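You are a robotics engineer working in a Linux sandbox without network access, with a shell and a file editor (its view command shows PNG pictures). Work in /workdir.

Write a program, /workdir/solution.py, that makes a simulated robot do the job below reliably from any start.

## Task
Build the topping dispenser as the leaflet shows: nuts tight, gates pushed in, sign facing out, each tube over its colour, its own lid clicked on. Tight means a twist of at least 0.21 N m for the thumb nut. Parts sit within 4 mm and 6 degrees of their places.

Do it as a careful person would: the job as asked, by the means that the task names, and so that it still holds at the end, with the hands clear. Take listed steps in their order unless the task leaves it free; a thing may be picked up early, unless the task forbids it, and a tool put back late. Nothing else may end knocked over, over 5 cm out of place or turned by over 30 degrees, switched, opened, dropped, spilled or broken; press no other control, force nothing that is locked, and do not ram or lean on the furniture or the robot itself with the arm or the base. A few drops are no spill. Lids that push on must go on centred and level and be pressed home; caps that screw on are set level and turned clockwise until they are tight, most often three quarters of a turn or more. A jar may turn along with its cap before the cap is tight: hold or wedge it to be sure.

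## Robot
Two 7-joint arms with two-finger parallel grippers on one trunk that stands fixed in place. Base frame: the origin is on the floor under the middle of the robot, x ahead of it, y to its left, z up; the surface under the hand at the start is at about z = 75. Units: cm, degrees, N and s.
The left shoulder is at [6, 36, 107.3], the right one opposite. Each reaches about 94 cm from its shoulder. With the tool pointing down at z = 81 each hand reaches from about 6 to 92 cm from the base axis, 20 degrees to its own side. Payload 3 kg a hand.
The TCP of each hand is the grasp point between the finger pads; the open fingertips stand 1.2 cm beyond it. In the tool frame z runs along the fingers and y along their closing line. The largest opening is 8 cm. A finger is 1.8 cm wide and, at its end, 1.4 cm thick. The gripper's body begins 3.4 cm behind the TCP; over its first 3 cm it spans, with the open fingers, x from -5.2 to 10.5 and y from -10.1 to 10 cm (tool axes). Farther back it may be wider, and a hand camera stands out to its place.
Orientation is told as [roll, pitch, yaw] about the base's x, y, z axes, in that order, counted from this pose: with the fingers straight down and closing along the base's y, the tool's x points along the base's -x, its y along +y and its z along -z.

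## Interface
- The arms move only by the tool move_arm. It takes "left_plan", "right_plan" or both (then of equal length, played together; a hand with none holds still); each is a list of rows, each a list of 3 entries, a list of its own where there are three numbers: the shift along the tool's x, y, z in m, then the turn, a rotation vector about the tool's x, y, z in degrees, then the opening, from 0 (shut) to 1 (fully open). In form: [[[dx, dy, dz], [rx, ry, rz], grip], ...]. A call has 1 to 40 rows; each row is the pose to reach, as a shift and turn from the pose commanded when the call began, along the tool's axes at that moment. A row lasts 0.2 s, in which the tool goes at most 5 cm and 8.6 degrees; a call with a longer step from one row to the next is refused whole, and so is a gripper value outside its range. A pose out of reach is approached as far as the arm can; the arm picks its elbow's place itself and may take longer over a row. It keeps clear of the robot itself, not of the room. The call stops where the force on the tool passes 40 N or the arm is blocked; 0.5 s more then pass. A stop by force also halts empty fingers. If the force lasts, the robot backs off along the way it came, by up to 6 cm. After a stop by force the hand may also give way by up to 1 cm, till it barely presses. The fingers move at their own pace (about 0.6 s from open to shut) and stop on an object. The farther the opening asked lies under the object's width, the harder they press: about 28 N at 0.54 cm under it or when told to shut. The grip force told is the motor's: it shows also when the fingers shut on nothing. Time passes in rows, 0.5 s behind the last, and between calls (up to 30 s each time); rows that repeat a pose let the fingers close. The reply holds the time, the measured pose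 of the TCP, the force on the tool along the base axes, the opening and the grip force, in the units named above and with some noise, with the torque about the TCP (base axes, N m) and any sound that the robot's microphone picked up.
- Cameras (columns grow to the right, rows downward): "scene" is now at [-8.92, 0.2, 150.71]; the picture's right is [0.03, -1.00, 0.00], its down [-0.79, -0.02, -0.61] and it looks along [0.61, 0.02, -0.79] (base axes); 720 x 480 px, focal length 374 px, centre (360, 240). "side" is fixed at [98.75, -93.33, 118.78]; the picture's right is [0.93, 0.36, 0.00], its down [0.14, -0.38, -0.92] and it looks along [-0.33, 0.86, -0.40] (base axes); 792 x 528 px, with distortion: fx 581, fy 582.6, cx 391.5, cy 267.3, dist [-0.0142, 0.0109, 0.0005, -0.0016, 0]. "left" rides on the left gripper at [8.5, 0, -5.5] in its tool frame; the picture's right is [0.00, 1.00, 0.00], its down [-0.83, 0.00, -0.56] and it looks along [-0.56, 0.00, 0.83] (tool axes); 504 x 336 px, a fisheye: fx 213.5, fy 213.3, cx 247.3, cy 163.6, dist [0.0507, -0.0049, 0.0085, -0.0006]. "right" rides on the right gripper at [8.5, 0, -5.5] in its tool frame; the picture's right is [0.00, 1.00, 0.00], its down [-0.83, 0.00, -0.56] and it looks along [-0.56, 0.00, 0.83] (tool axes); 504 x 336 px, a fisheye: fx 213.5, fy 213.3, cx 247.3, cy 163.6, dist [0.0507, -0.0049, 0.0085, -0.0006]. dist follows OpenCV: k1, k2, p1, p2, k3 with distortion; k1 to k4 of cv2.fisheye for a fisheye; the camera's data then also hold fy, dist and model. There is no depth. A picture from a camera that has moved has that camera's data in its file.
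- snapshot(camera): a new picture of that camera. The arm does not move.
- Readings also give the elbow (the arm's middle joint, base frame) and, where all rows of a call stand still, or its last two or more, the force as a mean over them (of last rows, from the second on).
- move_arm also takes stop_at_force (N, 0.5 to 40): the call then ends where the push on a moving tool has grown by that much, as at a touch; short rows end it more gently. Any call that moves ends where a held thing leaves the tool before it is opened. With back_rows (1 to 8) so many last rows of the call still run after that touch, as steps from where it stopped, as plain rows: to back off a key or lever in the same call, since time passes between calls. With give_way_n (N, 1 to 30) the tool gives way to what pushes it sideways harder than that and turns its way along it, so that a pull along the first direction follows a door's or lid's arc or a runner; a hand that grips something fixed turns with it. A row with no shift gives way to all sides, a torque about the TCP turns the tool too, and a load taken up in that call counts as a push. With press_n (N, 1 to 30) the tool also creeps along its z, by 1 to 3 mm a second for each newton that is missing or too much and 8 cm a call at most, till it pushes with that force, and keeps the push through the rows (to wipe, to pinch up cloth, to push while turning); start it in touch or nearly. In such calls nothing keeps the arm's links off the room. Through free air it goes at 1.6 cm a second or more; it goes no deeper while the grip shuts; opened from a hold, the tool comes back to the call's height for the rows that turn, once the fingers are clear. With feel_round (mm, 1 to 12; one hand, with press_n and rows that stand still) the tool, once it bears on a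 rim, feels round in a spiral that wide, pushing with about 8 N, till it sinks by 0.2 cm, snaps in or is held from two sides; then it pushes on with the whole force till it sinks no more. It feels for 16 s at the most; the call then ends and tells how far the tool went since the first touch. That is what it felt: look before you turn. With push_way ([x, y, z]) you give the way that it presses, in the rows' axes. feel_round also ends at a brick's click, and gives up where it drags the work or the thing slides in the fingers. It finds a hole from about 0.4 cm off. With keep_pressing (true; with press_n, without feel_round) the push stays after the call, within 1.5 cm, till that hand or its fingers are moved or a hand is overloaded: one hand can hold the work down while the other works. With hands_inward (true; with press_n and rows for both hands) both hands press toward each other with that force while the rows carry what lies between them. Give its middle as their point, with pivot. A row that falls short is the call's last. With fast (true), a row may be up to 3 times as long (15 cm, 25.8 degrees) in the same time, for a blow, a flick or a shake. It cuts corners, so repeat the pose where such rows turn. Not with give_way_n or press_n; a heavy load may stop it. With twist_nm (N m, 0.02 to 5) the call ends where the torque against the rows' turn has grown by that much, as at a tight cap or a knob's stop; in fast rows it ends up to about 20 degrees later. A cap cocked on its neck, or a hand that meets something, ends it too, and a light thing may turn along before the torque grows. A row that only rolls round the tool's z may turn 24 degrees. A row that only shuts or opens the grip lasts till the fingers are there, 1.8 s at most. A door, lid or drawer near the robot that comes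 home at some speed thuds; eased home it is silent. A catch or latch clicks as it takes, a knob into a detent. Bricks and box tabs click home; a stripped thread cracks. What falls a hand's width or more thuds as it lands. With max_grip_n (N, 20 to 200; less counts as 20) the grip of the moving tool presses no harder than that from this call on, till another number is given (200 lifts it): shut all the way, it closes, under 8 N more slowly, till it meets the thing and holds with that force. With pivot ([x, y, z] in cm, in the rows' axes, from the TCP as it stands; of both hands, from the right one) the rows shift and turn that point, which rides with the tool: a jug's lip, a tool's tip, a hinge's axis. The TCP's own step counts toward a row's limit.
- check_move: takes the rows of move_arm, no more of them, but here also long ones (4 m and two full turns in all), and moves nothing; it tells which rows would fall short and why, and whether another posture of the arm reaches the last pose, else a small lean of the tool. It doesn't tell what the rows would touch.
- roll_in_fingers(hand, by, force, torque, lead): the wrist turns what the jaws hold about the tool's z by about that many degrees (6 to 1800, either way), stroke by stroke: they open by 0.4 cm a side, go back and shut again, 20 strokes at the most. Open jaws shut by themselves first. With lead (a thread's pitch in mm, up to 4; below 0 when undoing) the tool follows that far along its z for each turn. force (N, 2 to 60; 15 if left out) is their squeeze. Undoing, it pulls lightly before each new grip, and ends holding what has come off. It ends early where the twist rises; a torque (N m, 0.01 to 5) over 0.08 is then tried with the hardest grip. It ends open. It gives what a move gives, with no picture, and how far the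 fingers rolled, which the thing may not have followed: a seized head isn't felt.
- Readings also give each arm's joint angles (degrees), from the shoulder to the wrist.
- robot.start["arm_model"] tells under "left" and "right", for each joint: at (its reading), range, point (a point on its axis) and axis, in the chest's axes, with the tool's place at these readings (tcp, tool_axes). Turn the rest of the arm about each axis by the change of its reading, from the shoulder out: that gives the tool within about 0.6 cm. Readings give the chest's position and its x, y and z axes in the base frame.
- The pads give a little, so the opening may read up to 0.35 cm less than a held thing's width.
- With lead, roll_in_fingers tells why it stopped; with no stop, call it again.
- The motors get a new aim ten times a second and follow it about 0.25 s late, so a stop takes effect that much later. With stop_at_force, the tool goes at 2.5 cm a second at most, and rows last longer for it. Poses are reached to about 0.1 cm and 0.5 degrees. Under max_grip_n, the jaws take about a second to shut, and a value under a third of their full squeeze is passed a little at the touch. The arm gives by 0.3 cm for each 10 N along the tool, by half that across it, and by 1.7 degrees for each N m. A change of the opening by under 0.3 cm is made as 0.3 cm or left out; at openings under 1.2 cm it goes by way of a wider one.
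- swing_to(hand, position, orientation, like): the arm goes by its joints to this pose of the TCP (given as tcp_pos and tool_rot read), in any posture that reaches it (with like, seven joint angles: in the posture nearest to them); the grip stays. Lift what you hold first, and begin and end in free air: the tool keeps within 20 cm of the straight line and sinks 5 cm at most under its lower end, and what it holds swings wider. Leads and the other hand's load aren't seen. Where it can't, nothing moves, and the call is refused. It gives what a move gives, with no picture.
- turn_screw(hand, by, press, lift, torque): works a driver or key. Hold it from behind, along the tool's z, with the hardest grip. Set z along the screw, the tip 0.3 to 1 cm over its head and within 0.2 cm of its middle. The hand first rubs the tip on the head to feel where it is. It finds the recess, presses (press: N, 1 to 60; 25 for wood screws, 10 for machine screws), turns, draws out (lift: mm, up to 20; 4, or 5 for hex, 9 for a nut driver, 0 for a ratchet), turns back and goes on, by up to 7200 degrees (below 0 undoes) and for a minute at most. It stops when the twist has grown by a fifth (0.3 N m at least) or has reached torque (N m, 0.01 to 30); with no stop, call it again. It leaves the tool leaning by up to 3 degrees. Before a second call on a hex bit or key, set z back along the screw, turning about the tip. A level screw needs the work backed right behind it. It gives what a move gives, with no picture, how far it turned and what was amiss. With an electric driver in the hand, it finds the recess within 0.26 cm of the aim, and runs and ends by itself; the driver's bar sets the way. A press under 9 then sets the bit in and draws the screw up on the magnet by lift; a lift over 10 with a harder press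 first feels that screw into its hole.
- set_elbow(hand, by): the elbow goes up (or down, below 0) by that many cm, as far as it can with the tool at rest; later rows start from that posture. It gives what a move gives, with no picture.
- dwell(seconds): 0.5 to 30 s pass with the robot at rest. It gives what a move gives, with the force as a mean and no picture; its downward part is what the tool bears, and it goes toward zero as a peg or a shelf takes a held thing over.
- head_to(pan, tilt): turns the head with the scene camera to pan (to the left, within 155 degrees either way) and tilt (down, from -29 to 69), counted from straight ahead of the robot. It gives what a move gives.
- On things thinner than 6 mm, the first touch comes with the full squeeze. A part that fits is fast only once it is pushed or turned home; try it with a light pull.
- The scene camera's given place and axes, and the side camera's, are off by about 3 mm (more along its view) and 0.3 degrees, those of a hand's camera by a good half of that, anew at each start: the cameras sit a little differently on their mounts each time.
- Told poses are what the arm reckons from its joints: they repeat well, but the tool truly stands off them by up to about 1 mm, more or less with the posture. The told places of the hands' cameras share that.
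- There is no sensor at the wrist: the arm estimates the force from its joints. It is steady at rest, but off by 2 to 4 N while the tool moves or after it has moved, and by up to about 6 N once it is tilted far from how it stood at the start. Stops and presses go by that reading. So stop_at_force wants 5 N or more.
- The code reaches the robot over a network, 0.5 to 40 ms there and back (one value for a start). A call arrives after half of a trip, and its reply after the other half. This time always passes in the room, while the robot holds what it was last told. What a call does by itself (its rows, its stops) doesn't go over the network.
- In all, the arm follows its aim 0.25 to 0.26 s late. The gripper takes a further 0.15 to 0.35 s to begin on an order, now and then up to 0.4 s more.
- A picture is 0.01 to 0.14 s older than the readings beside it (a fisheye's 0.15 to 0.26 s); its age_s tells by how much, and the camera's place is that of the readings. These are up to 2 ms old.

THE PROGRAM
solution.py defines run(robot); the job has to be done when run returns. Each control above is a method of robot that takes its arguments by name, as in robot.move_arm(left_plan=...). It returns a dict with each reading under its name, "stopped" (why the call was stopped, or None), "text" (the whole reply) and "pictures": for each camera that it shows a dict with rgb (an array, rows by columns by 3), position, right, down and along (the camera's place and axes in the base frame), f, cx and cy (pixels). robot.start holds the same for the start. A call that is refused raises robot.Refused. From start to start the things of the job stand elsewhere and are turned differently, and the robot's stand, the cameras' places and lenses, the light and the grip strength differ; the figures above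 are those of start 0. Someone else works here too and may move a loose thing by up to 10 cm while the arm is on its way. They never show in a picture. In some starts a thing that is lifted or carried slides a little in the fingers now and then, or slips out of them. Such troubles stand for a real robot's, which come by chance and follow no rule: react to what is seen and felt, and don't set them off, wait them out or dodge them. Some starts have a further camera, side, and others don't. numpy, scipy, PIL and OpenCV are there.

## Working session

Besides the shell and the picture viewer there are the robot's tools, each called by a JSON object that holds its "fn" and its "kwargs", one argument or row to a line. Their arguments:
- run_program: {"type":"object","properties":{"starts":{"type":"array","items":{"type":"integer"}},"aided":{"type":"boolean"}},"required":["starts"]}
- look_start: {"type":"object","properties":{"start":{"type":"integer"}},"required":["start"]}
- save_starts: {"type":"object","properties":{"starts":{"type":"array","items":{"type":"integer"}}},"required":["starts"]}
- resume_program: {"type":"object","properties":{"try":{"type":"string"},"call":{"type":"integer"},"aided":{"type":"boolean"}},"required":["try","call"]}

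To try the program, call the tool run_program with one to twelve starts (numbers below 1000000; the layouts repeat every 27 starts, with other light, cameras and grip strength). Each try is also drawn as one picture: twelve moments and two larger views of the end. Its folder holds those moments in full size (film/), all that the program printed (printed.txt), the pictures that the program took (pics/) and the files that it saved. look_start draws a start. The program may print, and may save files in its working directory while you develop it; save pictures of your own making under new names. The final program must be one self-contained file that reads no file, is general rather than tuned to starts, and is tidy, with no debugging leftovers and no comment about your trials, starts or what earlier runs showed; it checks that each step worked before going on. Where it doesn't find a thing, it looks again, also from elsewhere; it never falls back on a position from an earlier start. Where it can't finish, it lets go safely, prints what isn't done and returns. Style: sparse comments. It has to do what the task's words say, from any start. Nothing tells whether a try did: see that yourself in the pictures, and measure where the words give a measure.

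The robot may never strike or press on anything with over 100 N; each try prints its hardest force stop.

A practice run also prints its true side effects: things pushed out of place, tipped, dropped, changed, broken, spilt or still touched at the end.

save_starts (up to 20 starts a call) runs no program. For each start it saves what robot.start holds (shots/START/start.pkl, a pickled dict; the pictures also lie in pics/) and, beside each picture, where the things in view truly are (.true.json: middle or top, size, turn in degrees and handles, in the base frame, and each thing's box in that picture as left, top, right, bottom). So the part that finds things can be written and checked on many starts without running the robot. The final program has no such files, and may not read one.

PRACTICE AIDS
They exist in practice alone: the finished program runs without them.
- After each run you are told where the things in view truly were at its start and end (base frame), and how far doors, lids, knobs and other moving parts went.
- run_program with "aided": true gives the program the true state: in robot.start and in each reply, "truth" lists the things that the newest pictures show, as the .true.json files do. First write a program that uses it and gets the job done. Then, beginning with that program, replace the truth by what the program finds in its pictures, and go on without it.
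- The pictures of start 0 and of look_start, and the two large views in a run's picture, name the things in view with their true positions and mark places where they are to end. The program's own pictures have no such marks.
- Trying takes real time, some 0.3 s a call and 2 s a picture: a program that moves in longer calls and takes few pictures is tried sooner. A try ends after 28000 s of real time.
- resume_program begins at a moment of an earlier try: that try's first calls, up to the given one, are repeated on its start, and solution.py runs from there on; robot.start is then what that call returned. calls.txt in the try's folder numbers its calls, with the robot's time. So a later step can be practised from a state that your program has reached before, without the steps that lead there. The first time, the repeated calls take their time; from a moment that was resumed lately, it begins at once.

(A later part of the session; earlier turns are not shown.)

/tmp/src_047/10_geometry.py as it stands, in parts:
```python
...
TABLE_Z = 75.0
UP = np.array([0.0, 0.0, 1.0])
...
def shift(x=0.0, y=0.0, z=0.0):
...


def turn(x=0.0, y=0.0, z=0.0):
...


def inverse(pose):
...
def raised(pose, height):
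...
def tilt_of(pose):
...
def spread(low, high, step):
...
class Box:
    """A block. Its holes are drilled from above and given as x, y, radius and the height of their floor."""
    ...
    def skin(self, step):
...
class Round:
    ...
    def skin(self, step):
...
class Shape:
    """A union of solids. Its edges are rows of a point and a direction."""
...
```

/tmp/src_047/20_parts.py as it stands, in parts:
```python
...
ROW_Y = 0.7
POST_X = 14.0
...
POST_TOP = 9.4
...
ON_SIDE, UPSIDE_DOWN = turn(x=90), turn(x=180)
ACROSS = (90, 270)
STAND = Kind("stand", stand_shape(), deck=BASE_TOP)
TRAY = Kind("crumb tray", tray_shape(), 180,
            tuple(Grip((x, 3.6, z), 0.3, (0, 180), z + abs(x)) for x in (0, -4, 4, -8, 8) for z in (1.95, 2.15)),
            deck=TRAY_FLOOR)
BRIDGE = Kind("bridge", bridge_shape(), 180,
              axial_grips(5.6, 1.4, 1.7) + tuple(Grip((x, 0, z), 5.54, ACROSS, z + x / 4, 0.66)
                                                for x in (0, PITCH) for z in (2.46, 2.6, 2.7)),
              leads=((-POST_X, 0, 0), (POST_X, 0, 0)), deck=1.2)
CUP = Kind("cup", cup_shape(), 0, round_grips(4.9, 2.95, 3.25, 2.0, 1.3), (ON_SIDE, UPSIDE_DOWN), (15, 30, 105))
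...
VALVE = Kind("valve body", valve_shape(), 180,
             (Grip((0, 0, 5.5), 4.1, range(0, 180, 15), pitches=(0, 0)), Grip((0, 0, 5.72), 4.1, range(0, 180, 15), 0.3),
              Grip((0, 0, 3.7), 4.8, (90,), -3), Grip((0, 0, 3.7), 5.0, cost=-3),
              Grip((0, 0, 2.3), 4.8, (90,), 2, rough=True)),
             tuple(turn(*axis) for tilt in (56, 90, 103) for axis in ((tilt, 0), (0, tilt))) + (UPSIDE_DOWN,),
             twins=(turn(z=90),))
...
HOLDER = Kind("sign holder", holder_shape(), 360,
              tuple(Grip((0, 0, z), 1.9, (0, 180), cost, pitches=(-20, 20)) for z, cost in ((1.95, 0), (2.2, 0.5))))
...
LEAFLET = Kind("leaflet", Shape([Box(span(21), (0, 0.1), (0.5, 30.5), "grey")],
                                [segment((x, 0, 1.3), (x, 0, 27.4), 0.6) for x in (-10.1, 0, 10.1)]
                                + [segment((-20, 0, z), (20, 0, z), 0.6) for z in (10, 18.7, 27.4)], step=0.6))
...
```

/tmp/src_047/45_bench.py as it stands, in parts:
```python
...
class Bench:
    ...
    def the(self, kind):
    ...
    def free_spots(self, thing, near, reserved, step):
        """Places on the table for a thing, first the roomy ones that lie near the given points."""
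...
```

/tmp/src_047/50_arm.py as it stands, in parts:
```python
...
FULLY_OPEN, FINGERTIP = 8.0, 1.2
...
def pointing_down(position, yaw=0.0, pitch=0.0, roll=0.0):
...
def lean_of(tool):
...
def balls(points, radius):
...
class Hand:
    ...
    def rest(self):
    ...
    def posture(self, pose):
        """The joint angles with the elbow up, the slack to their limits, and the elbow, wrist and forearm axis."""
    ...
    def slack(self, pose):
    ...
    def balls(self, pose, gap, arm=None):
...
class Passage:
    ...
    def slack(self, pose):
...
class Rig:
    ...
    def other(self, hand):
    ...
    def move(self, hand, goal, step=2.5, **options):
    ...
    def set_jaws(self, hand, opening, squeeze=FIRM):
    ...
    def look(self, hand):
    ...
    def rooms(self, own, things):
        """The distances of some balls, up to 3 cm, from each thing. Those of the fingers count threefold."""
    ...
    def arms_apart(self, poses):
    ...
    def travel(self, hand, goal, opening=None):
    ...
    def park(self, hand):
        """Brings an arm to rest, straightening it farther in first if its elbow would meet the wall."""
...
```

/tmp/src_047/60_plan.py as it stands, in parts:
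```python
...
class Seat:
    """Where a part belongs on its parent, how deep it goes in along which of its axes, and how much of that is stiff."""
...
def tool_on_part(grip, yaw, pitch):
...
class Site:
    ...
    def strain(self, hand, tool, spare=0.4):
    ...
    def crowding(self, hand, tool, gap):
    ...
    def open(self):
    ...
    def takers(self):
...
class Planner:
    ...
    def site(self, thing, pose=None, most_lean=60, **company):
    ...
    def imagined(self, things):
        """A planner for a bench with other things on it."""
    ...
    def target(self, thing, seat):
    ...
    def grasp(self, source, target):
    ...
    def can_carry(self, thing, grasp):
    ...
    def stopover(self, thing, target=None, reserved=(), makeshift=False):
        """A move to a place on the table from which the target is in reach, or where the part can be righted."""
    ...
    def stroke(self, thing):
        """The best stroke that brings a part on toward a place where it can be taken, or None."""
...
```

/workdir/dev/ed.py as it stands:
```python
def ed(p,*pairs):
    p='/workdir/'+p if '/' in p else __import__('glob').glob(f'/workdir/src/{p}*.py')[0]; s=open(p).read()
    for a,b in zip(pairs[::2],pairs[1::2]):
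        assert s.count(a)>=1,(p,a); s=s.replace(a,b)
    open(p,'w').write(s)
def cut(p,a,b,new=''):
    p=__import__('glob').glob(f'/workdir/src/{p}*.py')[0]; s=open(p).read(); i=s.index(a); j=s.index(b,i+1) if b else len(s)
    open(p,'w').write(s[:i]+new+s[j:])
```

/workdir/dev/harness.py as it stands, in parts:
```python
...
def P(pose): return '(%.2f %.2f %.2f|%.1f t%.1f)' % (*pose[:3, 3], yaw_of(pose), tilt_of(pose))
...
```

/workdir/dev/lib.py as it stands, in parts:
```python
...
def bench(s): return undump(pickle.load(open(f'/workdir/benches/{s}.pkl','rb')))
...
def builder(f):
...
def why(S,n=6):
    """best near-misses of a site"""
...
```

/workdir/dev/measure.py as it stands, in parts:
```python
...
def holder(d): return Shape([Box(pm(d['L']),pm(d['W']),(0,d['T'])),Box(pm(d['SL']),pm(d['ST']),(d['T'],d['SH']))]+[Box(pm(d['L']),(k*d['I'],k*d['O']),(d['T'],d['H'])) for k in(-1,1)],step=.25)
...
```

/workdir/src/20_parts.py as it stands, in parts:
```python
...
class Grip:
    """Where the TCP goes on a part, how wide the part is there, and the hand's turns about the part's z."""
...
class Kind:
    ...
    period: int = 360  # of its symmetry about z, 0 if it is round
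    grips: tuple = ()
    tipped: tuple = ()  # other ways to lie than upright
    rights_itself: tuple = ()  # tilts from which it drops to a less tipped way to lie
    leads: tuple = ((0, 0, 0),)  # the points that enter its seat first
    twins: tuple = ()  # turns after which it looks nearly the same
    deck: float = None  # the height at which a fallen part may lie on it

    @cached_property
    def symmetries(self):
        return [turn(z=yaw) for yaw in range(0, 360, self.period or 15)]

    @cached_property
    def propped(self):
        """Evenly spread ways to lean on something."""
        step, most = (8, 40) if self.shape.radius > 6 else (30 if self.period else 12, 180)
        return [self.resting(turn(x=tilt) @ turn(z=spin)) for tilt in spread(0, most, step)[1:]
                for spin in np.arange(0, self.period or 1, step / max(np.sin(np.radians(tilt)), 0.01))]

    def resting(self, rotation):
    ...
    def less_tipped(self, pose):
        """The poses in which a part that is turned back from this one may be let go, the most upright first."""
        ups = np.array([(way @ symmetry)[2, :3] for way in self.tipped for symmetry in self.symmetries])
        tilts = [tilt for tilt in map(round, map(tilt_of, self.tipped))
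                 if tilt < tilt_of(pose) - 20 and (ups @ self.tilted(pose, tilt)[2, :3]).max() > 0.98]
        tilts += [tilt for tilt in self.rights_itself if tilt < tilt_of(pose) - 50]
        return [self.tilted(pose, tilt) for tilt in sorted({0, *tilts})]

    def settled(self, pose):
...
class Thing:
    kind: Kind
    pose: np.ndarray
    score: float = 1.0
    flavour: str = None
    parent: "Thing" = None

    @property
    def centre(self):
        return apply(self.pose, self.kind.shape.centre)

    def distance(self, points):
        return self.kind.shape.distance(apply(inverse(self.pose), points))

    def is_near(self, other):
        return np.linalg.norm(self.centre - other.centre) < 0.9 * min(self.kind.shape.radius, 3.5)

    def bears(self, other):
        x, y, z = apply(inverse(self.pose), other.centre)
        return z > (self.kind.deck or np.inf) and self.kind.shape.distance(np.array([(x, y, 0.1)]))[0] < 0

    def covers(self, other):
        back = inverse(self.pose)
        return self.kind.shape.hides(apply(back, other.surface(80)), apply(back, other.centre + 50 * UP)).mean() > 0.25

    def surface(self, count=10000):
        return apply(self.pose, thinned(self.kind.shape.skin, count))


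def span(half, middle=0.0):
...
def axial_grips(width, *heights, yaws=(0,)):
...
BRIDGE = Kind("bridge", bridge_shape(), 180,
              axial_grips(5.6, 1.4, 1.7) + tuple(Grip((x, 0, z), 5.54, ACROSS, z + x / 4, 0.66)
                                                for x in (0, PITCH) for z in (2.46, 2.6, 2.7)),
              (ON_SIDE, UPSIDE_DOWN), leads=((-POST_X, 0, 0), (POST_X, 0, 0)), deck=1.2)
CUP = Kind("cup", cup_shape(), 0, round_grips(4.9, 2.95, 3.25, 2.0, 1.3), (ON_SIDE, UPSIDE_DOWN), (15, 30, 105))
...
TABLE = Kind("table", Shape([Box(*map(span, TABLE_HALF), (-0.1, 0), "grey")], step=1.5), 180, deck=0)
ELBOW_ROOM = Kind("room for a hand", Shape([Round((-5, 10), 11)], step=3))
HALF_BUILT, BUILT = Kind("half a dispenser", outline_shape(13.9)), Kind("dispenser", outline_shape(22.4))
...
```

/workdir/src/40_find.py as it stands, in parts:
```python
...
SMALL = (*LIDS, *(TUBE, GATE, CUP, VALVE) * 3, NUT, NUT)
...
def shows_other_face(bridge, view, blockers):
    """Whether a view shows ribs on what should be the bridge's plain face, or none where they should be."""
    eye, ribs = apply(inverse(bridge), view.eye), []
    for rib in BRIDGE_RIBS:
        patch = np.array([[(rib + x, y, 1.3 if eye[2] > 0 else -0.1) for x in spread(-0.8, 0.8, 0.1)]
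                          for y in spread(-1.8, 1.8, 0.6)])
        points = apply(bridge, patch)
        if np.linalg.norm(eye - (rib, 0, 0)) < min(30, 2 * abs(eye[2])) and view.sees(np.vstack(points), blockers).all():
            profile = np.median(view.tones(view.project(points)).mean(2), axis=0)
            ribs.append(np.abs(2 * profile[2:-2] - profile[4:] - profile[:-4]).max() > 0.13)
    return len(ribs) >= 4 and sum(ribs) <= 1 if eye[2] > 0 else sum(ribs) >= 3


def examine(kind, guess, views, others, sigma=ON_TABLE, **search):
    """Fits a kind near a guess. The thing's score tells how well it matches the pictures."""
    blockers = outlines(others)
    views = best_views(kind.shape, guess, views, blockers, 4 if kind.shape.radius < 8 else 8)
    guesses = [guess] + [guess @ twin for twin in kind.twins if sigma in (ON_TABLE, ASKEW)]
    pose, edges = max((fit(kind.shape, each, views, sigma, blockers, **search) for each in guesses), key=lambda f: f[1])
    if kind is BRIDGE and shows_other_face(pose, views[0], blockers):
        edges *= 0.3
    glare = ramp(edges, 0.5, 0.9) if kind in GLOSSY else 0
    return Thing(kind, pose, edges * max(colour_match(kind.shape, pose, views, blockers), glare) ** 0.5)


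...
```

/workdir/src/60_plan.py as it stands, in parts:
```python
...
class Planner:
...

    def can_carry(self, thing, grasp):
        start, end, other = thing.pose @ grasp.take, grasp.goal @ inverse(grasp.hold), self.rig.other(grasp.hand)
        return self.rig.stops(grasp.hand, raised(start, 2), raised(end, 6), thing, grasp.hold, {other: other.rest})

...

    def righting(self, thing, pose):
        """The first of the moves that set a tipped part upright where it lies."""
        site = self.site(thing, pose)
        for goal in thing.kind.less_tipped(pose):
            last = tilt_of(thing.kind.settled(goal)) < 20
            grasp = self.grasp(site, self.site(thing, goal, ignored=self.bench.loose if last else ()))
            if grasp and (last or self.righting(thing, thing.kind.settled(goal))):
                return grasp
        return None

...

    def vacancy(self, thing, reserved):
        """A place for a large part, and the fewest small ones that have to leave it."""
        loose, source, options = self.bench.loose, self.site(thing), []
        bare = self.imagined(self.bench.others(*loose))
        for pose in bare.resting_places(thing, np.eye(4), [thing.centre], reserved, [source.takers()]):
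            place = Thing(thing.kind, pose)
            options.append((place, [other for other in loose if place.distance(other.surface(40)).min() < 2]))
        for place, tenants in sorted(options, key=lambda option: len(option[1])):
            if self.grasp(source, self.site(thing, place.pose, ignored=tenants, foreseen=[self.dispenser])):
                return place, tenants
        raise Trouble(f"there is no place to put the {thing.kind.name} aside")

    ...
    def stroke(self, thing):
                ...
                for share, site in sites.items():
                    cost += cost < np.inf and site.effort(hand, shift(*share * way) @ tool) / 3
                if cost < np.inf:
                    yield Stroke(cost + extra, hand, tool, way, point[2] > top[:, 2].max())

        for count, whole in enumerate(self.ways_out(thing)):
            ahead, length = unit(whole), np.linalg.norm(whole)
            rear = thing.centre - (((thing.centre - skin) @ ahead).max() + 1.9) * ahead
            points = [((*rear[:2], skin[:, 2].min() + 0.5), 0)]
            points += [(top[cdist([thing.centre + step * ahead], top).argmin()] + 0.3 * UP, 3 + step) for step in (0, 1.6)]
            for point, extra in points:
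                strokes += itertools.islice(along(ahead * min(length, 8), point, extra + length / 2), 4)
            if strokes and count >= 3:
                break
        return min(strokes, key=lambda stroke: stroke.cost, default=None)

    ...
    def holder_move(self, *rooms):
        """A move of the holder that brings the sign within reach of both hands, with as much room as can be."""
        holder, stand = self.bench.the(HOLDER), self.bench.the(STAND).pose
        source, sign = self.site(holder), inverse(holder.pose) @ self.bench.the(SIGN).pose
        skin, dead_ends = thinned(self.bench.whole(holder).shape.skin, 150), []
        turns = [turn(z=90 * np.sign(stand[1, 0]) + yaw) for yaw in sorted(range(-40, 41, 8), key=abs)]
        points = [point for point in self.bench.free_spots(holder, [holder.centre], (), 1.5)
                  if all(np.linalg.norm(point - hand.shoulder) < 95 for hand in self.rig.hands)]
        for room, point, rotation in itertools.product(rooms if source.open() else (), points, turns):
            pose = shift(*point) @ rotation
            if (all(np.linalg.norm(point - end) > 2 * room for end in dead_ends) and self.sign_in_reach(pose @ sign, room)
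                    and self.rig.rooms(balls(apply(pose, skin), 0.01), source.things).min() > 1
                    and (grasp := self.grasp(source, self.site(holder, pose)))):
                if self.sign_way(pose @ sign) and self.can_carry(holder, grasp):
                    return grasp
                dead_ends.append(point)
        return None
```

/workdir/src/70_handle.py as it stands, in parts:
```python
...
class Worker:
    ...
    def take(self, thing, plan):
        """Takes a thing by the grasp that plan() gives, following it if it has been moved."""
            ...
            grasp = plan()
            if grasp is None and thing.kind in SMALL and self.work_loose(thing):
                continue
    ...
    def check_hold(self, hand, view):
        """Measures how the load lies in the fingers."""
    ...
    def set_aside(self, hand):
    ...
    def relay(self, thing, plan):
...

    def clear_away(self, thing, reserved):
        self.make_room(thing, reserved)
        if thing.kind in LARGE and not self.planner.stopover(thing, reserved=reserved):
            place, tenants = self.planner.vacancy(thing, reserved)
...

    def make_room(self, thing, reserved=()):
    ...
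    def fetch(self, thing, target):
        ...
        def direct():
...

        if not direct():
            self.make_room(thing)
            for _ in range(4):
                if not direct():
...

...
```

View /tmp/m.png

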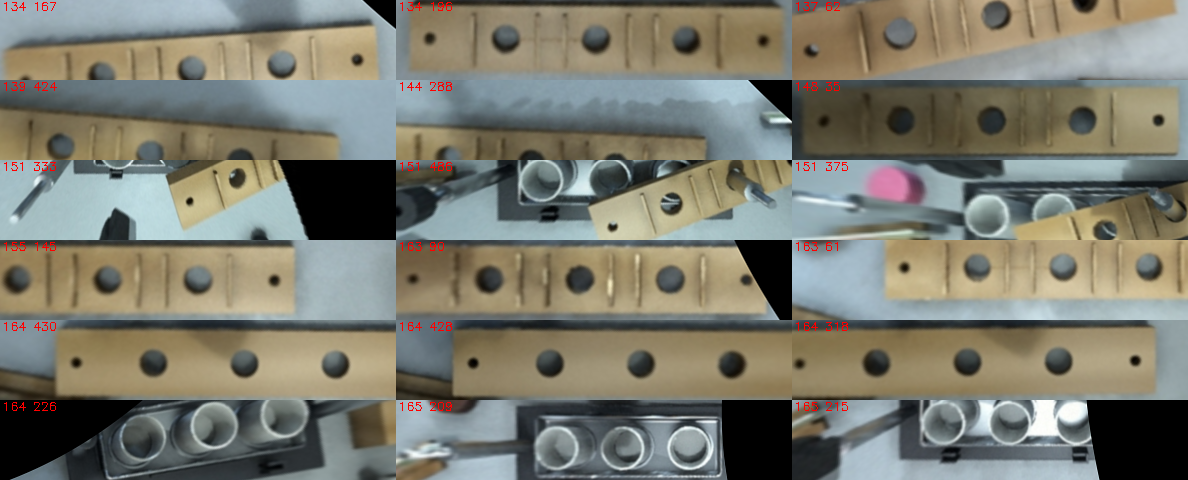

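```bash
cd /workdir && cat > /tmp/e4.py <<'E'
exec(open('/workdir/dev/ed.py').read())
ed('40','.max() > 0.13)','.max() > 0.09)','        edges *= 0.3\n','        pose, edges = pose @ shift(z=1.2) @ UPSIDE_DOWN, 0.8 * edges\n')
ed('20','''              axial_grips(5.6, 1.4, 1.7) + tuple(Grip((x, 0, z), 5.54, ACROSS, z + x / 4, 0.66)
                                                for x in (0, PITCH) for z in (2.46, 2.6, 2.7)),
              (ON_SIDE, UPSIDE_DOWN), leads=((-POST_X, 0, 0), (POST_X, 0, 0)), deck=1.2)''',
'''              (*axial_grips(5.6, 1.4, 1.7),
               *[Grip((x, 0, z), 5.54, ACROSS, z + x / 4, 0.66) for x in (0, PITCH) for z in (2.46, 2.6, 2.7)],
               *[Grip((x, 0, z), 5.6, cost=x, rough=True) for x in (3, 6) for z in (1.7, -0.1)],
               Grip((0, -0.6, 2.4), 1.2, cost=3, rough=True, slant=(-90, 0, 0))),
              (ON_SIDE, UPSIDE_DOWN), (60,), ((-POST_X, 0, 0), (POST_X, 0, 0)), deck=1.2)''',
'''        step, most = (8, 40) if self.shape.radius > 6 else (30 if self.period else 12, 180)
        return [self.resting(turn(x=tilt) @ turn(z=spin)) for tilt in spread(0, most, step)[1:]
                for spin in np.arange(0, self.period or 1, step / max(np.sin(np.radians(tilt)), 0.01))]
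''','''        step, most = (8, 40) if self.long else (30 if self.period else 12, 180)
        return [self.resting(turn(x=tilt) @ turn(z=spin)) for tilt in range(step, (180 if self.tipped else most) + 1, step)
                for spin in np.arange(0, self.period * (tilt <= most) or 1, step / max(np.sin(np.radians(tilt)), 0.01))]
''','''    @cached_property
    def symmetries(''','''    @property
    def long(self):
        return self.shape.radius > 6

    @cached_property
    def symmetries(''',
'if tilt < tilt_of(pose) - 50]','if tilt < tilt_of(pose) + (20 if self.long else -50)]')
ed('60','''    def vacancy(''','''    def handover(self, thing):
        """A grasp that brings an overturned part on end in the air, and one by which the other hand takes it there."""
        source, bare = self.site(thing), self.imagined([])
        for point, giver in itertools.product(self.bench.free_spots(thing, [(55, 0, TABLE_Z)], (), 6)[:40], source.takers()):
            pose = shift(*point + 3 * UP) @ turn(z=90 * giver.side) @ thing.kind.resting(turn(y=-90))
            here, there = self.site(thing, pose), self.site(thing, pose)
            here.hands, there.hands = [giver], [self.rig.other(giver)]
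            if (first := self.grasp(source, here)) and self.can_carry(thing, first):
                there.things.append(Thing(FINGERS, pose @ inverse(first.hold)))
                for yaw in range(0, 180, 45):
                    if second := self.grasp(there, bare.site(thing, shift(*point) @ turn(z=yaw), 45)):
                        return first, second
        return None, None

    def vacancy(''')
ed('20','ELBOW_ROOM = ','FINGERS = Kind("fingers", Shape([Box(span(1.5), span(5.5), (-4, 1.8))], step=1))\nELBOW_ROOM = ')
ed('70','''    def clear_away(self, thing, reserved):
        self.make_room(thing, reserved)
''','''    def turn_over(self, thing):
        """Turns a long part over by passing it from hand to hand."""
        rig, grasps = self.rig, []

        def plan():
            grasps[:] = self.planner.handover(thing)
            return grasps[0]

        self.take(thing, plan)
        giver, taker = [grasp.hand for grasp in grasps]
        rig.travel(giver, grasps[0].goal @ inverse(giver.hold))
        self.check_hold(giver, rig.look(giver))
        tool = thing.pose @ grasps[1].take
        rig.travel(taker, tool @ shift(z=-7), FULLY_OPEN)
        if not rig.move(taker, tool, 0.5, stop_at_force=10):
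            rig.set_jaws(taker, 0)
        if abs(taker.gap - giver.gap) < 0.4:
            taker.load, taker.hold, taker.grip, giver.load = thing, inverse(taker.pose) @ thing.pose, grasps[1].grip, None
        empty = taker if giver.load else giver
        rig.set_jaws(empty, FULLY_OPEN)
        rig.move(empty, empty.pose @ shift(z=-7), 1)
        rig.park(empty)
        self.set_aside(rig.other(empty))

    def clear_away(self, thing, reserved):
        self.make_room(thing, reserved)
''','''                if not direct():
                    self.relay(thing, lambda: self.planner.stopover(thing, target(thing)))
''','''                if thing.kind.long and tilt_of(thing.pose) > 130 and self.planner.handover(thing)[0]:
                    self.turn_over(thing)
                elif not direct():
                    self.relay(thing, lambda: self.planner.stopover(thing, target(thing)))
''')
E
python /tmp/e4.py; cat > /tmp/t4.py <<'E'
exec(open('/workdir/dev/lib.py').read())
print([(k.name,len(k.propped)) for k in (BRIDGE,TRAY,HOLDER,VALVE,CUP)])
for run,p in (('047_start164',shift(75.67,-13.28,76.6)@turn(z=72)@UPSIDE_DOWN),('047_start165',shift(52.67,7.41,76.6)@turn(z=78.6)@UPSIDE_DOWN)):
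    b=builder(run+'/state_06'); t=b.bench.the(BRIDGE); t.pose=p
    for h in b.rig.hands: b.rig.reply.update({h.name+'_tcp_pos':h.rest[:3,3].tolist(),h.name+'_tool_rot':[0,0,0],h.name+'_joint angles':h.posture(h.rest)[0]})
    t0=time.time(); f,s=b.planner.handover(t); print('%.1fs'%(time.time()-t0))
    if not f:
        why(b.planner.site(t)); pose=shift(55,0,78)@turn(z=90)@BRIDGE.resting(turn(y=-90)); why(b.planner.imagined([]).site(t,pose),12); continue
    for g in (f,s): print(g.cost,g.hand.name,g.grip.centre,P(g.goal))
    t1,t2=f.goal@inverse(f.hold),f.goal@s.take; print(P(t.pose@f.take),P(t1),P(t2),b.rig.arms_apart({f.hand:t1,s.hand:t2}),np.array(f.hand.posture(t1)[0]),np.array(s.hand.posture(t2)[0]))
E
python /tmp/t4.py
```

```text
[('bridge', 65), ('crumb tray', 48), ('sign holder', 92), ('valve body', 25), ('cup', 15)]Traceback (most recent call last):
  File "/tmp/t4.py", line 6, in <module>
    t0=time.time(); f,s=b.planner.handover(t); print('%.1fs'%(time.time()-t0))
                        ~~~~~~~~~~~~~~~~~~^^^
  File "/workdir/src/60_plan.py", line 311, in handover
    source, bare = self.site(thing), self.imagined([])
                                     ~~~~~~~~~~~~~^^^^
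  File "/workdir/src/60_plan.py", line 214, in imagined
    return Planner(rig)
  File "/workdir/src/60_plan.py", line 204, in __init__
    self.dispenser, self.holder_home, self.sign_tries = Thing(BUILT, self.bench.the(STAND).pose), None, []
                                                                     ~~~~~~~~~~~~~~^^^^^^^
  File "/workdir/src/45_bench.py", line 50, in the
    return self.every(kind)[0]
           ~~~~~~~~~~~~~~~~^^^
IndexError: list index out of range
```

```bash
cd /workdir && cat > /tmp/e5.py <<'E'
exec(open('/workdir/dev/ed.py').read())
ed('60','''        source, bare = self.site(thing), self.imagined([])
''','''        source, anywhere = self.site(thing), partial(self.site, thing, most_lean=45, ignored=self.bench.things)
''','bare.site(thing, shift(*point) @ turn(z=yaw), 45)','anywhere(shift(*point) @ turn(z=yaw))')
E
python /tmp/e5.py; sed -i 's/b.planner.imagined(\[\]).site(t,pose)/b.planner.site(t,pose,ignored=b.bench.things)/' /tmp/t4.py; python /tmp/t4.py
```

```text
[('bridge', 65), ('crumb tray', 48), ('sign holder', 92), ('valve body', 25), ('cup', 15)]
0.1s
bridge (75.67 -13.28 76.60|72.0 t180.0) 0 open
   right [ 6.   0.  -0.1] y0 p-150 lean30 yaw72 cup-0.3
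   right [ 3.   0.  -0.1] y0 p-150 lean30 yaw72 stand-0.7
   right [ 6.   0.  -0.1] y0 p-150 lean30 yaw-108 sign-0.9
   right [ 6.   0.  -0.1] y0 p150 lean30 yaw-108 self-0.4 sign-0.9
   right [ 3.   0.  -0.1] y0 p-150 lean30 yaw-108 stand-2.2
   right [6.  0.  1.7] y0 p-150 lean30 yaw-108 table-1.7 self-0.8 stand-0.7
bridge (55.00 0.00 93.70|90.0 t90.0) 1 open
   right [6.  0.  1.7] y0 p38 lean52 yaw-90 
   right [3.  0.  1.7] y0 p38 lean52 yaw-90 slack-0.1
   left [ 6.   0.  -0.1] y0 p130 lean40 yaw-90 self-0.1
   right [ 6.   0.  -0.1] y0 p130 lean40 yaw-90 self-0.1
   right [3.  0.  1.7] y0 p41 lean49 yaw-90 self-0.2
   right [6.  0.  1.7] y0 p41 lean49 yaw-90 self-0.2
   right [0.  0.  1.7] y0 p41 lean49 yaw-90 slack-0.0 self-0.2
   right [ 6.   0.  -0.1] y0 p150 lean60 yaw-90 self-0.4
   right [0.  0.  1.4] y0 p41 lean49 yaw-90 slack-0.1 self-0.5
   right [0.  0.  1.7] y0 p45 lean45 yaw-90 self-0.6
   right [3.  0.  1.7] y0 p45 lean45 yaw-90 self-0.6
   right [6.  0.  1.7] y0 p45 lean45 yaw-90 self-0.6
0.1s
bridge (52.67 7.41 76.60|78.6 t180.0) 0 open
   left [ 6.   0.  -0.1] y0 p-150 lean30 yaw-101 cup-0.8
   right [ 6.   0.  -0.1] y0 p-150 lean30 yaw-101 cup-0.8
   left [ 3.   0.  -0.1] y0 p-150 lean30 yaw-101 stand-1.2
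   right [ 3.   0.  -0.1] y0 p-150 lean30 yaw-101 stand-1.2
   right [ 6.   0.  -0.1] y0 p-130 lean50 yaw-101 self-1.0 cup-0.8
   left [ 3.   0.  -0.1] y0 p-150 lean30 yaw79 stand-2.0
bridge (55.00 0.00 93.70|90.0 t90.0) 1 open
   right [6.  0.  1.7] y0 p38 lean52 yaw-90 
   right [3.  0.  1.7] y0 p38 lean52 yaw-90 slack-0.1
   left [ 6.   0.  -0.1] y0 p130 lean40 yaw-90 self-0.1
   right [ 6.   0.  -0.1] y0 p130 lean40 yaw-90 self-0.1
   right [3.  0.  1.7] y0 p41 lean49 yaw-90 self-0.2
   right [6.  0.  1.7] y0 p41 lean49 yaw-90 self-0.2
   right [0.  0.  1.7] y0 p41 lean49 yaw-90 slack-0.0 self-0.2
   right [ 6.   0.  -0.1] y0 p150 lean60 yaw-90 self-0.4
   right [0.  0.  1.4] y0 p41 lean49 yaw-90 slack-0.1 self-0.5
   right [0.  0.  1.7] y0 p45 lean45 yaw-90 self-0.6
   right [3.  0.  1.7] y0 p45 lean45 yaw-90 self-0.6
   right [6.  0.  1.7] y0 p45 lean45 yaw-90 self-0.6
```

```bash
cd /workdir && cat > /tmp/t5.py <<'E'
exec(open('/workdir/dev/lib.py').read())
b=builder('047_start164/state_06'); L,R=b.rig.hands
for pg,pt in((150,30),(150,38),(142,38)):
  for up in(3,13):
    print(pg,pt,'up',up)
    for x in range(34,72,6):
        row=[]
        for y in(-18,-9,0,9,18):
            pose=shift(x,y,75+up)@turn(z=90)@BRIDGE.resting(turn(y=-90))
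            def best(h,z,p):
                T=[pose@s@pointing_down((3,0,z),0,q) for s in BRIDGE.symmetries for q in(p,-p)]
                T=[t for t in T if lean_of(t)<90 and b.rig.rooms(h.balls(t,7.2),[Thing(BRIDGE,pose)])[0]>.1]
                return max([h.slack(t) for t in T],default=-99),len(T)
            row.append('%5.1f/%5.1f'%(best(L,-.1,pg)[0],best(R,1.7,pt)[0]))
        print('  x',x,*row,best(L,-.1,pg)[1],best(R,1.7,pt)[1])
E
python /tmp/t5.py
```

```text
150 30 up 3
  x 34 -15.9/ -0.8 -16.8/ -4.8 -16.0/-11.1 -11.3/-13.3  -0.6/-13.4 1 1
  x 40 -13.7/  1.2 -14.1/ -2.7 -12.7/ -8.5  -8.0/-11.0  -0.5/-11.3 1 1
  x 46 -11.3/  1.3 -11.4/ -0.6  -9.7/ -6.0  -5.0/ -8.5  -0.0/ -9.1 1 1
  x 52  -8.8/  1.6  -8.7/ -0.2  -6.7/ -3.4  -2.3/ -6.0   0.5/ -6.7 1 1
  x 58  -6.1/  1.9  -5.8/  0.4  -3.8/ -0.8  -0.5/ -3.4   1.0/ -4.2 1 1
  x 64  -3.0/  2.2  -2.8/  1.0  -0.8/  0.0   0.2/ -0.5   1.5/ -1.3 1 1
  x 70   0.2/  2.6  -0.1/  1.6   0.2/  0.9   1.0/  0.5   2.0/  0.7 1 1
150 30 up 13
  x 34 -11.3/  0.9 -11.1/  0.6  -8.9/ -4.0  -3.1/ -7.2  -0.6/ -8.3 1 1
  x 40  -9.4/  2.8  -9.0/  0.7  -6.7/ -2.4  -1.4/ -5.5   1.4/ -6.6 1 1
  x 46  -7.4/  2.7  -6.9/  1.0  -4.5/ -0.6  -0.4/ -3.6   1.5/ -4.7 1 1
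  x 52  -5.2/  2.7  -4.6/  1.3  -2.2/  0.1   0.1/ -1.6   1.8/ -2.7 1 1
  x 58  -2.7/  2.8  -2.1/  1.7  -0.2/  0.7   0.7/  0.1   2.0/ -0.4 1 1
  x 64   0.1/  3.0  -0.0/  2.1   0.4/  1.3   1.3/  0.9   2.3/  1.0 1 1
  x 70   1.3/  3.2   1.0/  2.5   1.2/  2.0   1.9/  1.7   2.7/  2.0 1 1
150 38 up 3
  x 34 -15.9/ -1.1 -16.8/ -2.1 -16.0/ -7.1 -11.3/ -9.1  -0.6/ -9.2 1 1
  x 40 -13.7/  2.1 -14.1/ -0.4 -12.7/ -4.9  -8.0/ -6.9  -0.5/ -7.2 1 1
  x 46 -11.3/  2.3 -11.4/  0.4  -9.7/ -2.6  -5.0/ -4.6  -0.0/ -5.0 1 1
  x 52  -8.8/  2.6  -8.7/  1.1  -6.7/ -0.3  -2.3/ -2.3   0.5/ -2.7 1 1
  x 58  -6.1/  3.0  -5.8/  1.8  -3.8/  0.8  -0.5/  0.1   1.0/ -0.2 1 1
  x 64  -3.0/  3.5  -2.8/  2.5  -0.8/  1.8   0.2/  1.4   1.5/  1.7 1 1
  x 70   0.2/  3.9  -0.1/  3.2   0.2/  2.7   1.0/  2.6   2.0/  3.1 1 1
150 38 up 13
  x 34 -11.3/  1.3 -11.1/  2.6  -8.9/ -0.3  -3.1/ -3.2  -0.6/ -4.2 1 1
  x 40  -9.4/  4.1  -9.0/  2.5  -6.7/  0.9  -1.4/ -1.6   1.4/ -2.5 1 1
  x 46  -7.4/  4.0  -6.9/  2.7  -4.5/  1.5  -0.4/  0.1   1.5/ -0.7 1 1
  x 52  -5.2/  4.0  -4.6/  2.9  -2.2/  2.1   0.1/  1.6   1.8/  1.0 1 1
  x 58  -2.7/  4.2  -2.1/  3.3  -0.2/  2.6   0.7/  2.3   2.0/  2.6 1 1
  x 64   0.1/  4.4  -0.0/  3.7   0.4/  3.2   1.3/  3.1   2.3/  3.5 1 1
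  x 70   1.3/  4.7   1.0/  4.2   1.2/  3.8   1.9/  3.9   2.7/  4.4 1 1
142 38 up 3
  x 34 -99.0/ -1.1 -99.0/ -2.1 -99.0/ -7.1 -99.0/ -9.1 -99.0/ -9.2 0 1
  x 40 -99.0/  2.1 -99.0/ -0.4 -99.0/ -4.9 -99.0/ -6.9 -99.0/ -7.2 0 1
  x 46 -99.0/  2.3 -99.0/  0.4 -99.0/ -2.6 -99.0/ -4.6 -99.0/ -5.0 0 1
  x 52 -99.0/  2.6 -99.0/  1.1 -99.0/ -0.3 -99.0/ -2.3 -99.0/ -2.7 0 1
  x 58 -99.0/  3.0 -99.0/  1.8 -99.0/  0.8 -99.0/  0.1 -99.0/ -0.2 0 1
  x 64 -99.0/  3.5 -99.0/  2.5 -99.0/  1.8 -99.0/  1.4 -99.0/  1.7 0 1
  x 70 -99.0/  3.9 -99.0/  3.2 -99.0/  2.7 -99.0/  2.6 -99.0/  3.1 0 1
142 38 up 13
  x 34 -99.0/  1.3 -99.0/  2.6 -99.0/ -0.3 -99.0/ -3.2 -99.0/ -4.2 0 1
  x 40 -99.0/  4.1 -99.0/  2.5 -99.0/  0.9 -99.0/ -1.6 -99.0/ -2.5 0 1
  x 46 -99.0/  4.0 -99.0/  2.7 -99.0/  1.5 -99.0/  0.1 -99.0/ -0.7 0 1
  x 52 -99.0/  4.0 -99.0/  2.9 -99.0/  2.1 -99.0/  1.6 -99.0/  1.0 0 1
  x 58 -99.0/  4.2 -99.0/  3.3 -99.0/  2.6 -99.0/  2.3 -99.0/  2.6 0 1
  x 64 -99.0/  4.4 -99.0/  3.7 -99.0/  3.2 -99.0/  3.1 -99.0/  3.5 0 1
  x 70 -99.0/  4.7 -99.0/  4.2 -99.0/  3.8 -99.0/  3.9 -99.0/  4.4 0 1
```

```bash
cd /workdir && cat > /tmp/e6.py <<'E'
exec(open('/workdir/dev/ed.py').read())
cut('60','    def handover(','    def vacancy(')
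ed('60','''    def righting(self, thing, pose):
        """The first of the moves that set a tipped part upright where it lies."""
''','''    def handover(self, thing, pose):
        """A grasp that brings an overturned part on end in the air, and one by which the other hand takes it there."""
        source, anywhere = self.site(thing, pose), partial(self.site, thing, ignored=self.bench.things)
        for giver, height, x, y in itertools.product(source.takers(), (3, 8, 14), (71, 66, 76, 61), (0, -7, 7)):
            on_end = shift(x, y, TABLE_Z + height) @ turn(z=90 * giver.side) @ thing.kind.resting(turn(y=-90))
            here, there = self.site(thing, on_end), self.site(thing, on_end)
            here.hands, there.hands = [giver], [self.rig.other(giver)]
            first = self.rig.rooms(balls(here.part.surface(300), 0.01), here.things).min() > 2 and self.grasp(source, here)
            if first and self.can_carry(thing, pose, first):
                there.things.append(Thing(FINGERS, on_end @ inverse(first.hold)))
                if second := self.grasp(there, anywhere(shift(x, y, TABLE_Z) @ turn(z=90))):
                    return first, second
        return None, None

    def righting(self, thing, pose):
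        """The first of the moves that set a tipped part upright where it lies."""
        if thing.kind.long and tilt_of(pose) > 130:
            return self.handover(thing, pose)[0]
''','''    def can_carry(self, thing, grasp):
        start, end, other = thing.pose @ grasp.take,''','''    def can_carry(self, thing, pose, grasp):
        start, end, other = pose @ grasp.take,''','self.can_carry(holder, grasp)','self.can_carry(holder, holder.pose, grasp)',
'''            points = [((*rear[:2], skin[:, 2].min() + 0.5), 0)]
''','''            points = [] if thing.kind.long else [((*rear[:2], skin[:, 2].min() + 0.5), 0)]
''')
ed('70','self.planner.handover(thing)','self.planner.handover(thing, thing.pose)','thing.kind in SMALL and self.work_loose','thing.kind in (*SMALL, BRIDGE) and self.work_loose')
ed('20','''               *[Grip((x, 0, z), 5.6, cost=x, rough=True) for x in (3, 6) for z in (1.7, -0.1)],
''','''               *[Grip((x, 0, 1.65), 5.6, cost=x, rough=True) for x in (3, 6)],
               *[Grip((x, 0, 0.3), 5.6, cost=x, rough=True, slant=(180, 0, 0)) for x in (3, 6)],
               *[Grip((x, 0, 0.72), 5.6, cost=x + 3, pitches=(0, 0), rough=True, slant=(180, 0, 0)) for x in (0, 4)],
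''')
E
python /tmp/e6.py; cat > /tmp/t4.py <<'E'
exec(open('/workdir/dev/lib.py').read())
for run,p in (('047_start164',shift(75.67,-13.28,76.6)@turn(z=72)@UPSIDE_DOWN),('047_start165',shift(52.67,7.41,76.6)@turn(z=78.6)@UPSIDE_DOWN),('047_start165',shift(52.67,7.41,75)@turn(z=78.6)@BRIDGE.resting(ON_SIDE))):
    b=builder(run+'/state_06'); t=b.bench.the(BRIDGE); t.pose=p; pl=b.planner
    for h in b.rig.hands: b.rig.reply.update({h.name+'_tcp_pos':h.rest[:3,3].tolist(),h.name+'_tool_rot':[0,0,0],h.name+'_joint angles':h.posture(h.rest)[0]})
    tg=lambda: pl.target(t,Seat(b.bench.the(STAND),shift(0,ROW_Y,POST_TOP),2.3))
    print('==',run)
    for it in range(3):
        t0=time.time(); f,s=pl.handover(t,t.pose) if tilt_of(t.pose)>130 else (None,None); print('handover',bool(f),'open',pl.site(t).open(),'%.1fs'%(time.time()-t0))
        if f: break
        t0=time.time(); g=pl.stopover(t,tg()); print('stopover',g and (g.hand.name,g.grip.centre,P(t.pose@g.take),P(g.goal)),'%.1fs'%(time.time()-t0))
        if g:
            t.pose=BRIDGE.settled(g.goal)
            if tilt_of(t.pose)<5: break
            continue
        t0=time.time(); k=pl.stroke(t); print('stroke',k and (k.hand.name,P(k.tool),k.way),'%.1fs'%(time.time()-t0))
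        if not k: why(pl.site(t)); break
        t.pose=shift(*k.way)@t.pose
    if not f: continue
    for g in (f,s): print(g.cost,g.hand.name,g.grip.centre,P(g.goal))
    t1,t2=f.goal@inverse(f.hold),f.goal@s.take; print(P(t.pose@f.take),P(t1),P(t2),b.rig.arms_apart({f.hand:t1,s.hand:t2}),np.array(f.hand.posture(t1)[0]),np.array(s.hand.posture(t2)[0]))
E
python /tmp/t4.py
```

```text
== 047_start164
handover False open True 0.3s
stopover ('right', (6, 0, 0.3), '(77.52 -7.57 76.90|-108.0 t180.0)', '(55.26 -38.64 76.60|150.0 t180.0)') 4.4s
handover True open True 0.7s
15.348719196646522 right (3, 0, 0.3) (76.00 0.00 93.70|-90.0 t90.0)
17.4260917671348 left (6, 0, 1.65) (76.00 0.00 75.00|90.0 t0.0)
(57.86 -40.14 76.90|150.0 t150.0) (76.00 -0.30 96.70|-90.0 t120.0) (76.00 1.65 99.70|90.0 t128.0) 0.3266221980168662 [  17.19   44.5     0.     78.63   71.38   60.82 -113.6 ] [  17.24   40.63    0.     78.73   60.71   59.64 -105.27]
== 047_start165
handover False open False 0.4s
stopover None 0.7s
stroke ('left', '(51.63 7.92 78.10|150.0 t180.0)', array([-0.69,  3.94,  0.  ])) 23.2s
handover False open True 0.6s
stopover ('right', (0, 0, 0.72), '(51.98 11.35 77.32|-101.4 t180.0)', '(78.78 -10.12 76.60|90.0 t180.0)') 33.5s
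handover True open True 4.9s
15.670016376546537 right (3, 0, 0.3) (76.00 0.00 93.70|-90.0 t90.0)
17.4260917671348 left (6, 0, 1.65) (76.00 0.00 75.00|90.0 t0.0)
(78.78 -13.12 76.90|90.0 t150.0) (76.00 -0.30 96.70|-90.0 t120.0) (76.00 1.65 99.70|90.0 t128.0) 0.3266221980168662 [  17.19   44.5     0.     78.63   71.38   60.82 -113.6 ] [  17.24   40.63    0.     78.73   60.71   59.64 -105.27]
== 047_start165
handover False open False 0.0s
stopover None 0.3s
stroke ('left', '(53.20 7.00 82.10|150.0 t180.0)', array([3.06, 2.57, 0.  ])) 12.5s
handover False open True 0.0s
stopover ('right', (0, -0.6, 2.4), '(56.32 9.86 80.20|-101.4 t180.0)', '(78.78 -10.12 77.42|30.0 t60.0)') 1.7s
```

```bash
cd /workdir && sed -i 's/Box(span(1.5), span(5.5), (-4, 1.8))/Box(span(2.8), span(5.5), (-4, 2))/' src/20_parts.py && python /tmp/t4.py 2>&1 | head -8; W=200 dev/lg.sh 047_start158 0 2000 'elbow' | sed -n '/STEP 13/,/TROUBLE/p' | head -60
```

```text
Still running in the background as job /tmp/bash_jobs.1000/5b5e526dd396 (pid 14972).
```

```bash
cd /workdir && kill -- -$(cat /tmp/bash_jobs.1000/5b5e526dd396/pid); cat /tmp/bash_jobs.1000/5b5e526dd396/stdout | head
```

```text
(no output)
```

```bash
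cd /workdir && cat > /tmp/t6.py <<'E'
exec(open('/workdir/dev/lib.py').read())
b=builder('047_start164/state_06'); t=b.bench.the(BRIDGE); t.pose=shift(55.26,-38.64,76.6)@turn(z=150)@UPSIDE_DOWN; pl=b.planner; L,R=b.rig.hands
for h in b.rig.hands: b.rig.reply.update({h.name+'_tcp_pos':h.rest[:3,3].tolist(),h.name+'_tool_rot':[0,0,0],h.name+'_joint angles':h.posture(h.rest)[0]})
print(P(b.bench.the(LEAFLET).pose))
for height,x in itertools.product((3,8,14),(66,71,76,81)):
    on=shift(x,0,75+height)@turn(z=-90)@BRIDGE.resting(turn(y=-90)); S=pl.site(t,on); row=[]
    for h,g,p in((R,BRIDGE.grips[10],30),(L,BRIDGE.grips[8],38)):
        for sy in S.turns:
            for q in(p,-p):
                tool=sy@tool_on_part(g,0,q)
                if lean_of(tool)<70 and b.rig.rooms(h.balls(tool,7.2),[S.part])[0]>.1:
                    o=b.rig.other(h); row.append('%s z%.0f s%.1f c%.1f (j0 %.0f sl %.1f/%.1f ap %.1f)'%(h.name[0],tool[2,3],S.strain(h,tool,.05),S.crowding(h,tool,7.2),h.posture(tool)[0][0],h.slack(tool),h.slack(raised(tool,12)),b.rig.arms_apart({h:raised(tool,20),o:o.rest})))
    print(height,x,'%.1f'%b.rig.rooms(balls(S.part.surface(300),.01),S.things).min(),*row)
E
timeout 100 python /tmp/t6.py
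```

```text
(48.74 13.85 75.00|89.5 t30.0)
3 66 -0.0 r z97 s11.4 c0.0 (j0 21 sl 0.2/1.7 ap 37.8) l z97 s7.6 c0.0 (j0 21 sl 2.1/3.7 ap 32.6)
3 71 0.3 r z97 s10.3 c0.0 (j0 19 sl 1.0/2.2 ap 39.9) l z97 s7.5 c0.0 (j0 19 sl 2.8/4.2 ap 34.8)
3 76 2.9 r z97 s10.0 c0.0 (j0 17 sl 1.7/2.8 ap 42.4) l z97 s7.4 c0.0 (j0 17 sl 3.6/4.7 ap 37.3)
3 81 3.0 r z97 s9.9 c0.0 (j0 16 sl 2.6/2.0 ap 45.2) l z97 s7.7 c0.0 (j0 16 sl 2.7/1.7 ap 39.7)
8 66 2.8 r z102 s10.4 c0.0 (j0 20 sl 0.8/2.3 ap 37.8) l z102 s7.5 c0.0 (j0 21 sl 2.8/4.3 ap 32.3)
8 71 3.0 r z102 s10.0 c0.0 (j0 19 sl 1.5/2.7 ap 40.0) l z102 s7.4 c0.0 (j0 19 sl 3.4/4.7 ap 34.5)
8 76 3.0 r z102 s9.8 c0.0 (j0 17 sl 2.2/3.2 ap 42.5) l z102 s7.3 c0.0 (j0 17 sl 4.0/5.0 ap 37.2)
8 81 3.0 r z102 s10.1 c0.0 (j0 15 sl 2.6/1.2 ap 45.4) l z102 s8.2 c0.0 (j0 15 sl 2.5/0.7 ap 40.0)
14 66 3.0 r z108 s10.0 c0.0 (j0 20 sl 1.6/3.0 ap 36.7) l z108 s7.4 c0.0 (j0 20 sl 3.6/4.9 ap 32.8)
14 71 3.0 r z108 s9.8 c0.0 (j0 18 sl 2.1/3.3 ap 39.5) l z108 s7.3 c0.0 (j0 18 sl 4.1/5.2 ap 34.9)
14 76 3.0 r z108 s9.7 c0.0 (j0 17 sl 2.7/3.7 ap 42.1) l z108 s7.4 c0.0 (j0 17 sl 4.6/3.4 ap 37.6)
14 81 3.0 r z108 sinf c0.0 (j0 15 sl 2.1/-0.1 ap 45.0) l z108 sinf c0.0 (j0 15 sl 1.8/-0.7 ap 40.7)
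```

```bash
cd /workdir && cat > /tmp/e7.py <<'E'
exec(open('/workdir/dev/ed.py').read())
cut('60','    def handover(','    def righting(','''    def upendings(self, thing, pose):
        """Grasps that bring an overturned part on end in the air, with its top toward the other hand."""
        source = self.site(thing, pose)
        for hand, height, x, y in itertools.product(source.takers(), (3, 8, 14), (71, 66, 76), (0, -7, 7)):
            site = self.site(thing, shift(x, y, TABLE_Z + height) @ turn(z=90 * hand.side) @ thing.kind.resting(turn(y=-90)))
            site.hands = [hand]
            if self.rig.rooms(balls(site.part.surface(300), 0.01), site.things).min() > 2:
                yield from filter(None, [self.grasp(source, site)])

    def handover(self, thing):
        """The grasps of a hand that brings an overturned part on end and of the other one that takes it there."""
        for first in self.upendings(thing, thing.pose):
            site = self.site(thing, first.goal, foreseen=[Thing(FINGERS, first.goal @ inverse(first.hold))])
            site.hands = [self.rig.other(first.hand)]
            upright = self.site(thing, shift(*first.goal[:2, 3], TABLE_Z) @ turn(z=90), ignored=self.bench.things)
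            if self.can_carry(thing, first) and (second := self.grasp(site, upright)):
                return first, second
        return None, None

''')
ed('60','return self.handover(thing, pose)[0]','return next(self.upendings(thing, pose), None)','''    def can_carry(self, thing, pose, grasp):
        start, end, other = pose @ grasp.take,''','''    def can_carry(self, thing, grasp):
        start, end, other = thing.pose @ grasp.take,''','self.can_carry(holder, holder.pose, grasp)','self.can_carry(holder, grasp)')
ed('70','self.planner.handover(thing, thing.pose)','self.planner.handover(thing)')
ed('20','Grip((x, 0, 1.65), 5.6, cost=x, rough=True)','Grip((x, 0, 1.65), 5.6, (0, 180), x, rough=True)','Grip((x, 0, 0.3), 5.6, cost=x, rough','Grip((x, 0, 0.3), 5.6, (0, 180), x, rough','Grip((x, 0, 0.72), 5.6, cost=x + 3, pitches','Grip((x, 0, 0.72), 5.6, (0, 180), x + 3, pitches')
E
python /tmp/e7.py; sed -i 's/pl.handover(t,t.pose)/pl.handover(t)/' /tmp/t4.py; timeout 25 python -u /tmp/t4.py 2>&1 | head -8
```

```text
== 047_start164
handover False open True 0.4s
stopover ('right', (6, 0, 0.3), '(77.52 -7.57 76.90|-108.0 t180.0)', '(55.26 -38.64 76.60|150.0 t180.0)') 5.2s
handover False open True 6.7s
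stopover ('right', (3, 0, 0.3), '(57.86 -40.14 76.90|150.0 t180.0)', '(55.26 -38.64 76.60|150.0 t180.0)') 4.9s
handover False open True 6.9s
```

```bash
cd /workdir && cat build.py; tail -n +200 runs/047_start164/calls.txt | head -4 | cut -c1-150
```

```text
"""python build.py [final] [extra.py]: concatenates src/*.py; lines ending in #DEV are kept only in practice builds."""
import sys,glob,re
final='final' in sys.argv
text=''.join(open(f).read() for f in sorted(glob.glob('/workdir/src/[0-9]*.py')))
if final: text=''.join(l for l in text.splitlines(True) if not l.rstrip().endswith('#DEV'))
else:
    text='import os\nos.environ.update(OPENBLAS_NUM_THREADS="1", OMP_NUM_THREADS="1")\n'+text
    text+=open('/workdir/dev/harness.py').read()
    for f in sys.argv[1:]: text+='RESUME = pickle.loads(%r)\n'%open(f,'rb').read() if f.endswith('.pkl') else 'LAST = %s\n'%f if f.isdigit() else open(f).read()
compile(text,'solution.py','exec'); open('/workdir/solution.py','w').write(text); print(len(text.splitlines()),'lines')
200 429.5 s move_arm
201 430.8 s move_arm
202 436.6 s move_arm
203 437.8 s move_arm
```

```bash
cd /workdir && cat > /tmp/t6.py <<'E'
exec(open('/workdir/dev/lib.py').read())
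b=builder('047_start164/state_06'); t=b.bench.the(BRIDGE); t.pose=shift(55.26,-38.64,76.6)@turn(z=150)@UPSIDE_DOWN; pl=b.planner; L,R=b.rig.hands
for h in b.rig.hands: b.rig.reply.update({h.name+'_tcp_pos':h.rest[:3,3].tolist(),h.name+'_tool_rot':[0,0,0],h.name+'_joint angles':h.posture(h.rest)[0]})
for f in itertools.islice(pl.upendings(t,t.pose),3):
    F=Thing(FINGERS,f.goal@inverse(f.hold)); S=pl.site(t,f.goal,foreseen=[F]); S.hands=[L]; print(P(F.pose),bool(pl.can_carry(t,f)),S.open()); why(S,4)
E
timeout 100 python /tmp/t6.py
```

```text
(76.00 -0.30 96.70|-90.0 t120.0) True False
bridge (76.00 0.00 93.70|-90.0 t90.0) 2 open
   left [6.  0.  1.6] y180 p30 lean60 yaw90 
   left [6.  0.  1.6] y180 p38 lean52 yaw90 
   left [6.  0.  1.6] y180 p41 lean49 yaw90 self-0.2
   left [3.  0.  1.6] y180 p30 lean60 yaw90 fingers-0.3
(76.00 -7.30 96.70|-90.0 t120.0) True False
bridge (76.00 -7.00 93.70|-90.0 t90.0) 2 open
   left [6.  0.  1.6] y180 p30 lean60 yaw90 
   left [6.  0.  1.6] y180 p38 lean52 yaw90 
   left [6.  0.  1.6] y180 p41 lean49 yaw90 self-0.2
   left [3.  0.  1.6] y180 p30 lean60 yaw90 fingers-0.3
(76.00 6.70 96.70|-90.0 t120.0) True False
bridge (76.00 7.00 93.70|-90.0 t90.0) 2 open
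   left [6.  0.  1.6] y180 p30 lean60 yaw90 
   left [6.  0.  1.6] y180 p38 lean52 yaw90 
   left [6.  0.  1.6] y180 p41 lean49 yaw90 self-0.2
   left [3.  0.  1.6] y180 p30 lean60 yaw90 fingers-0.3
```

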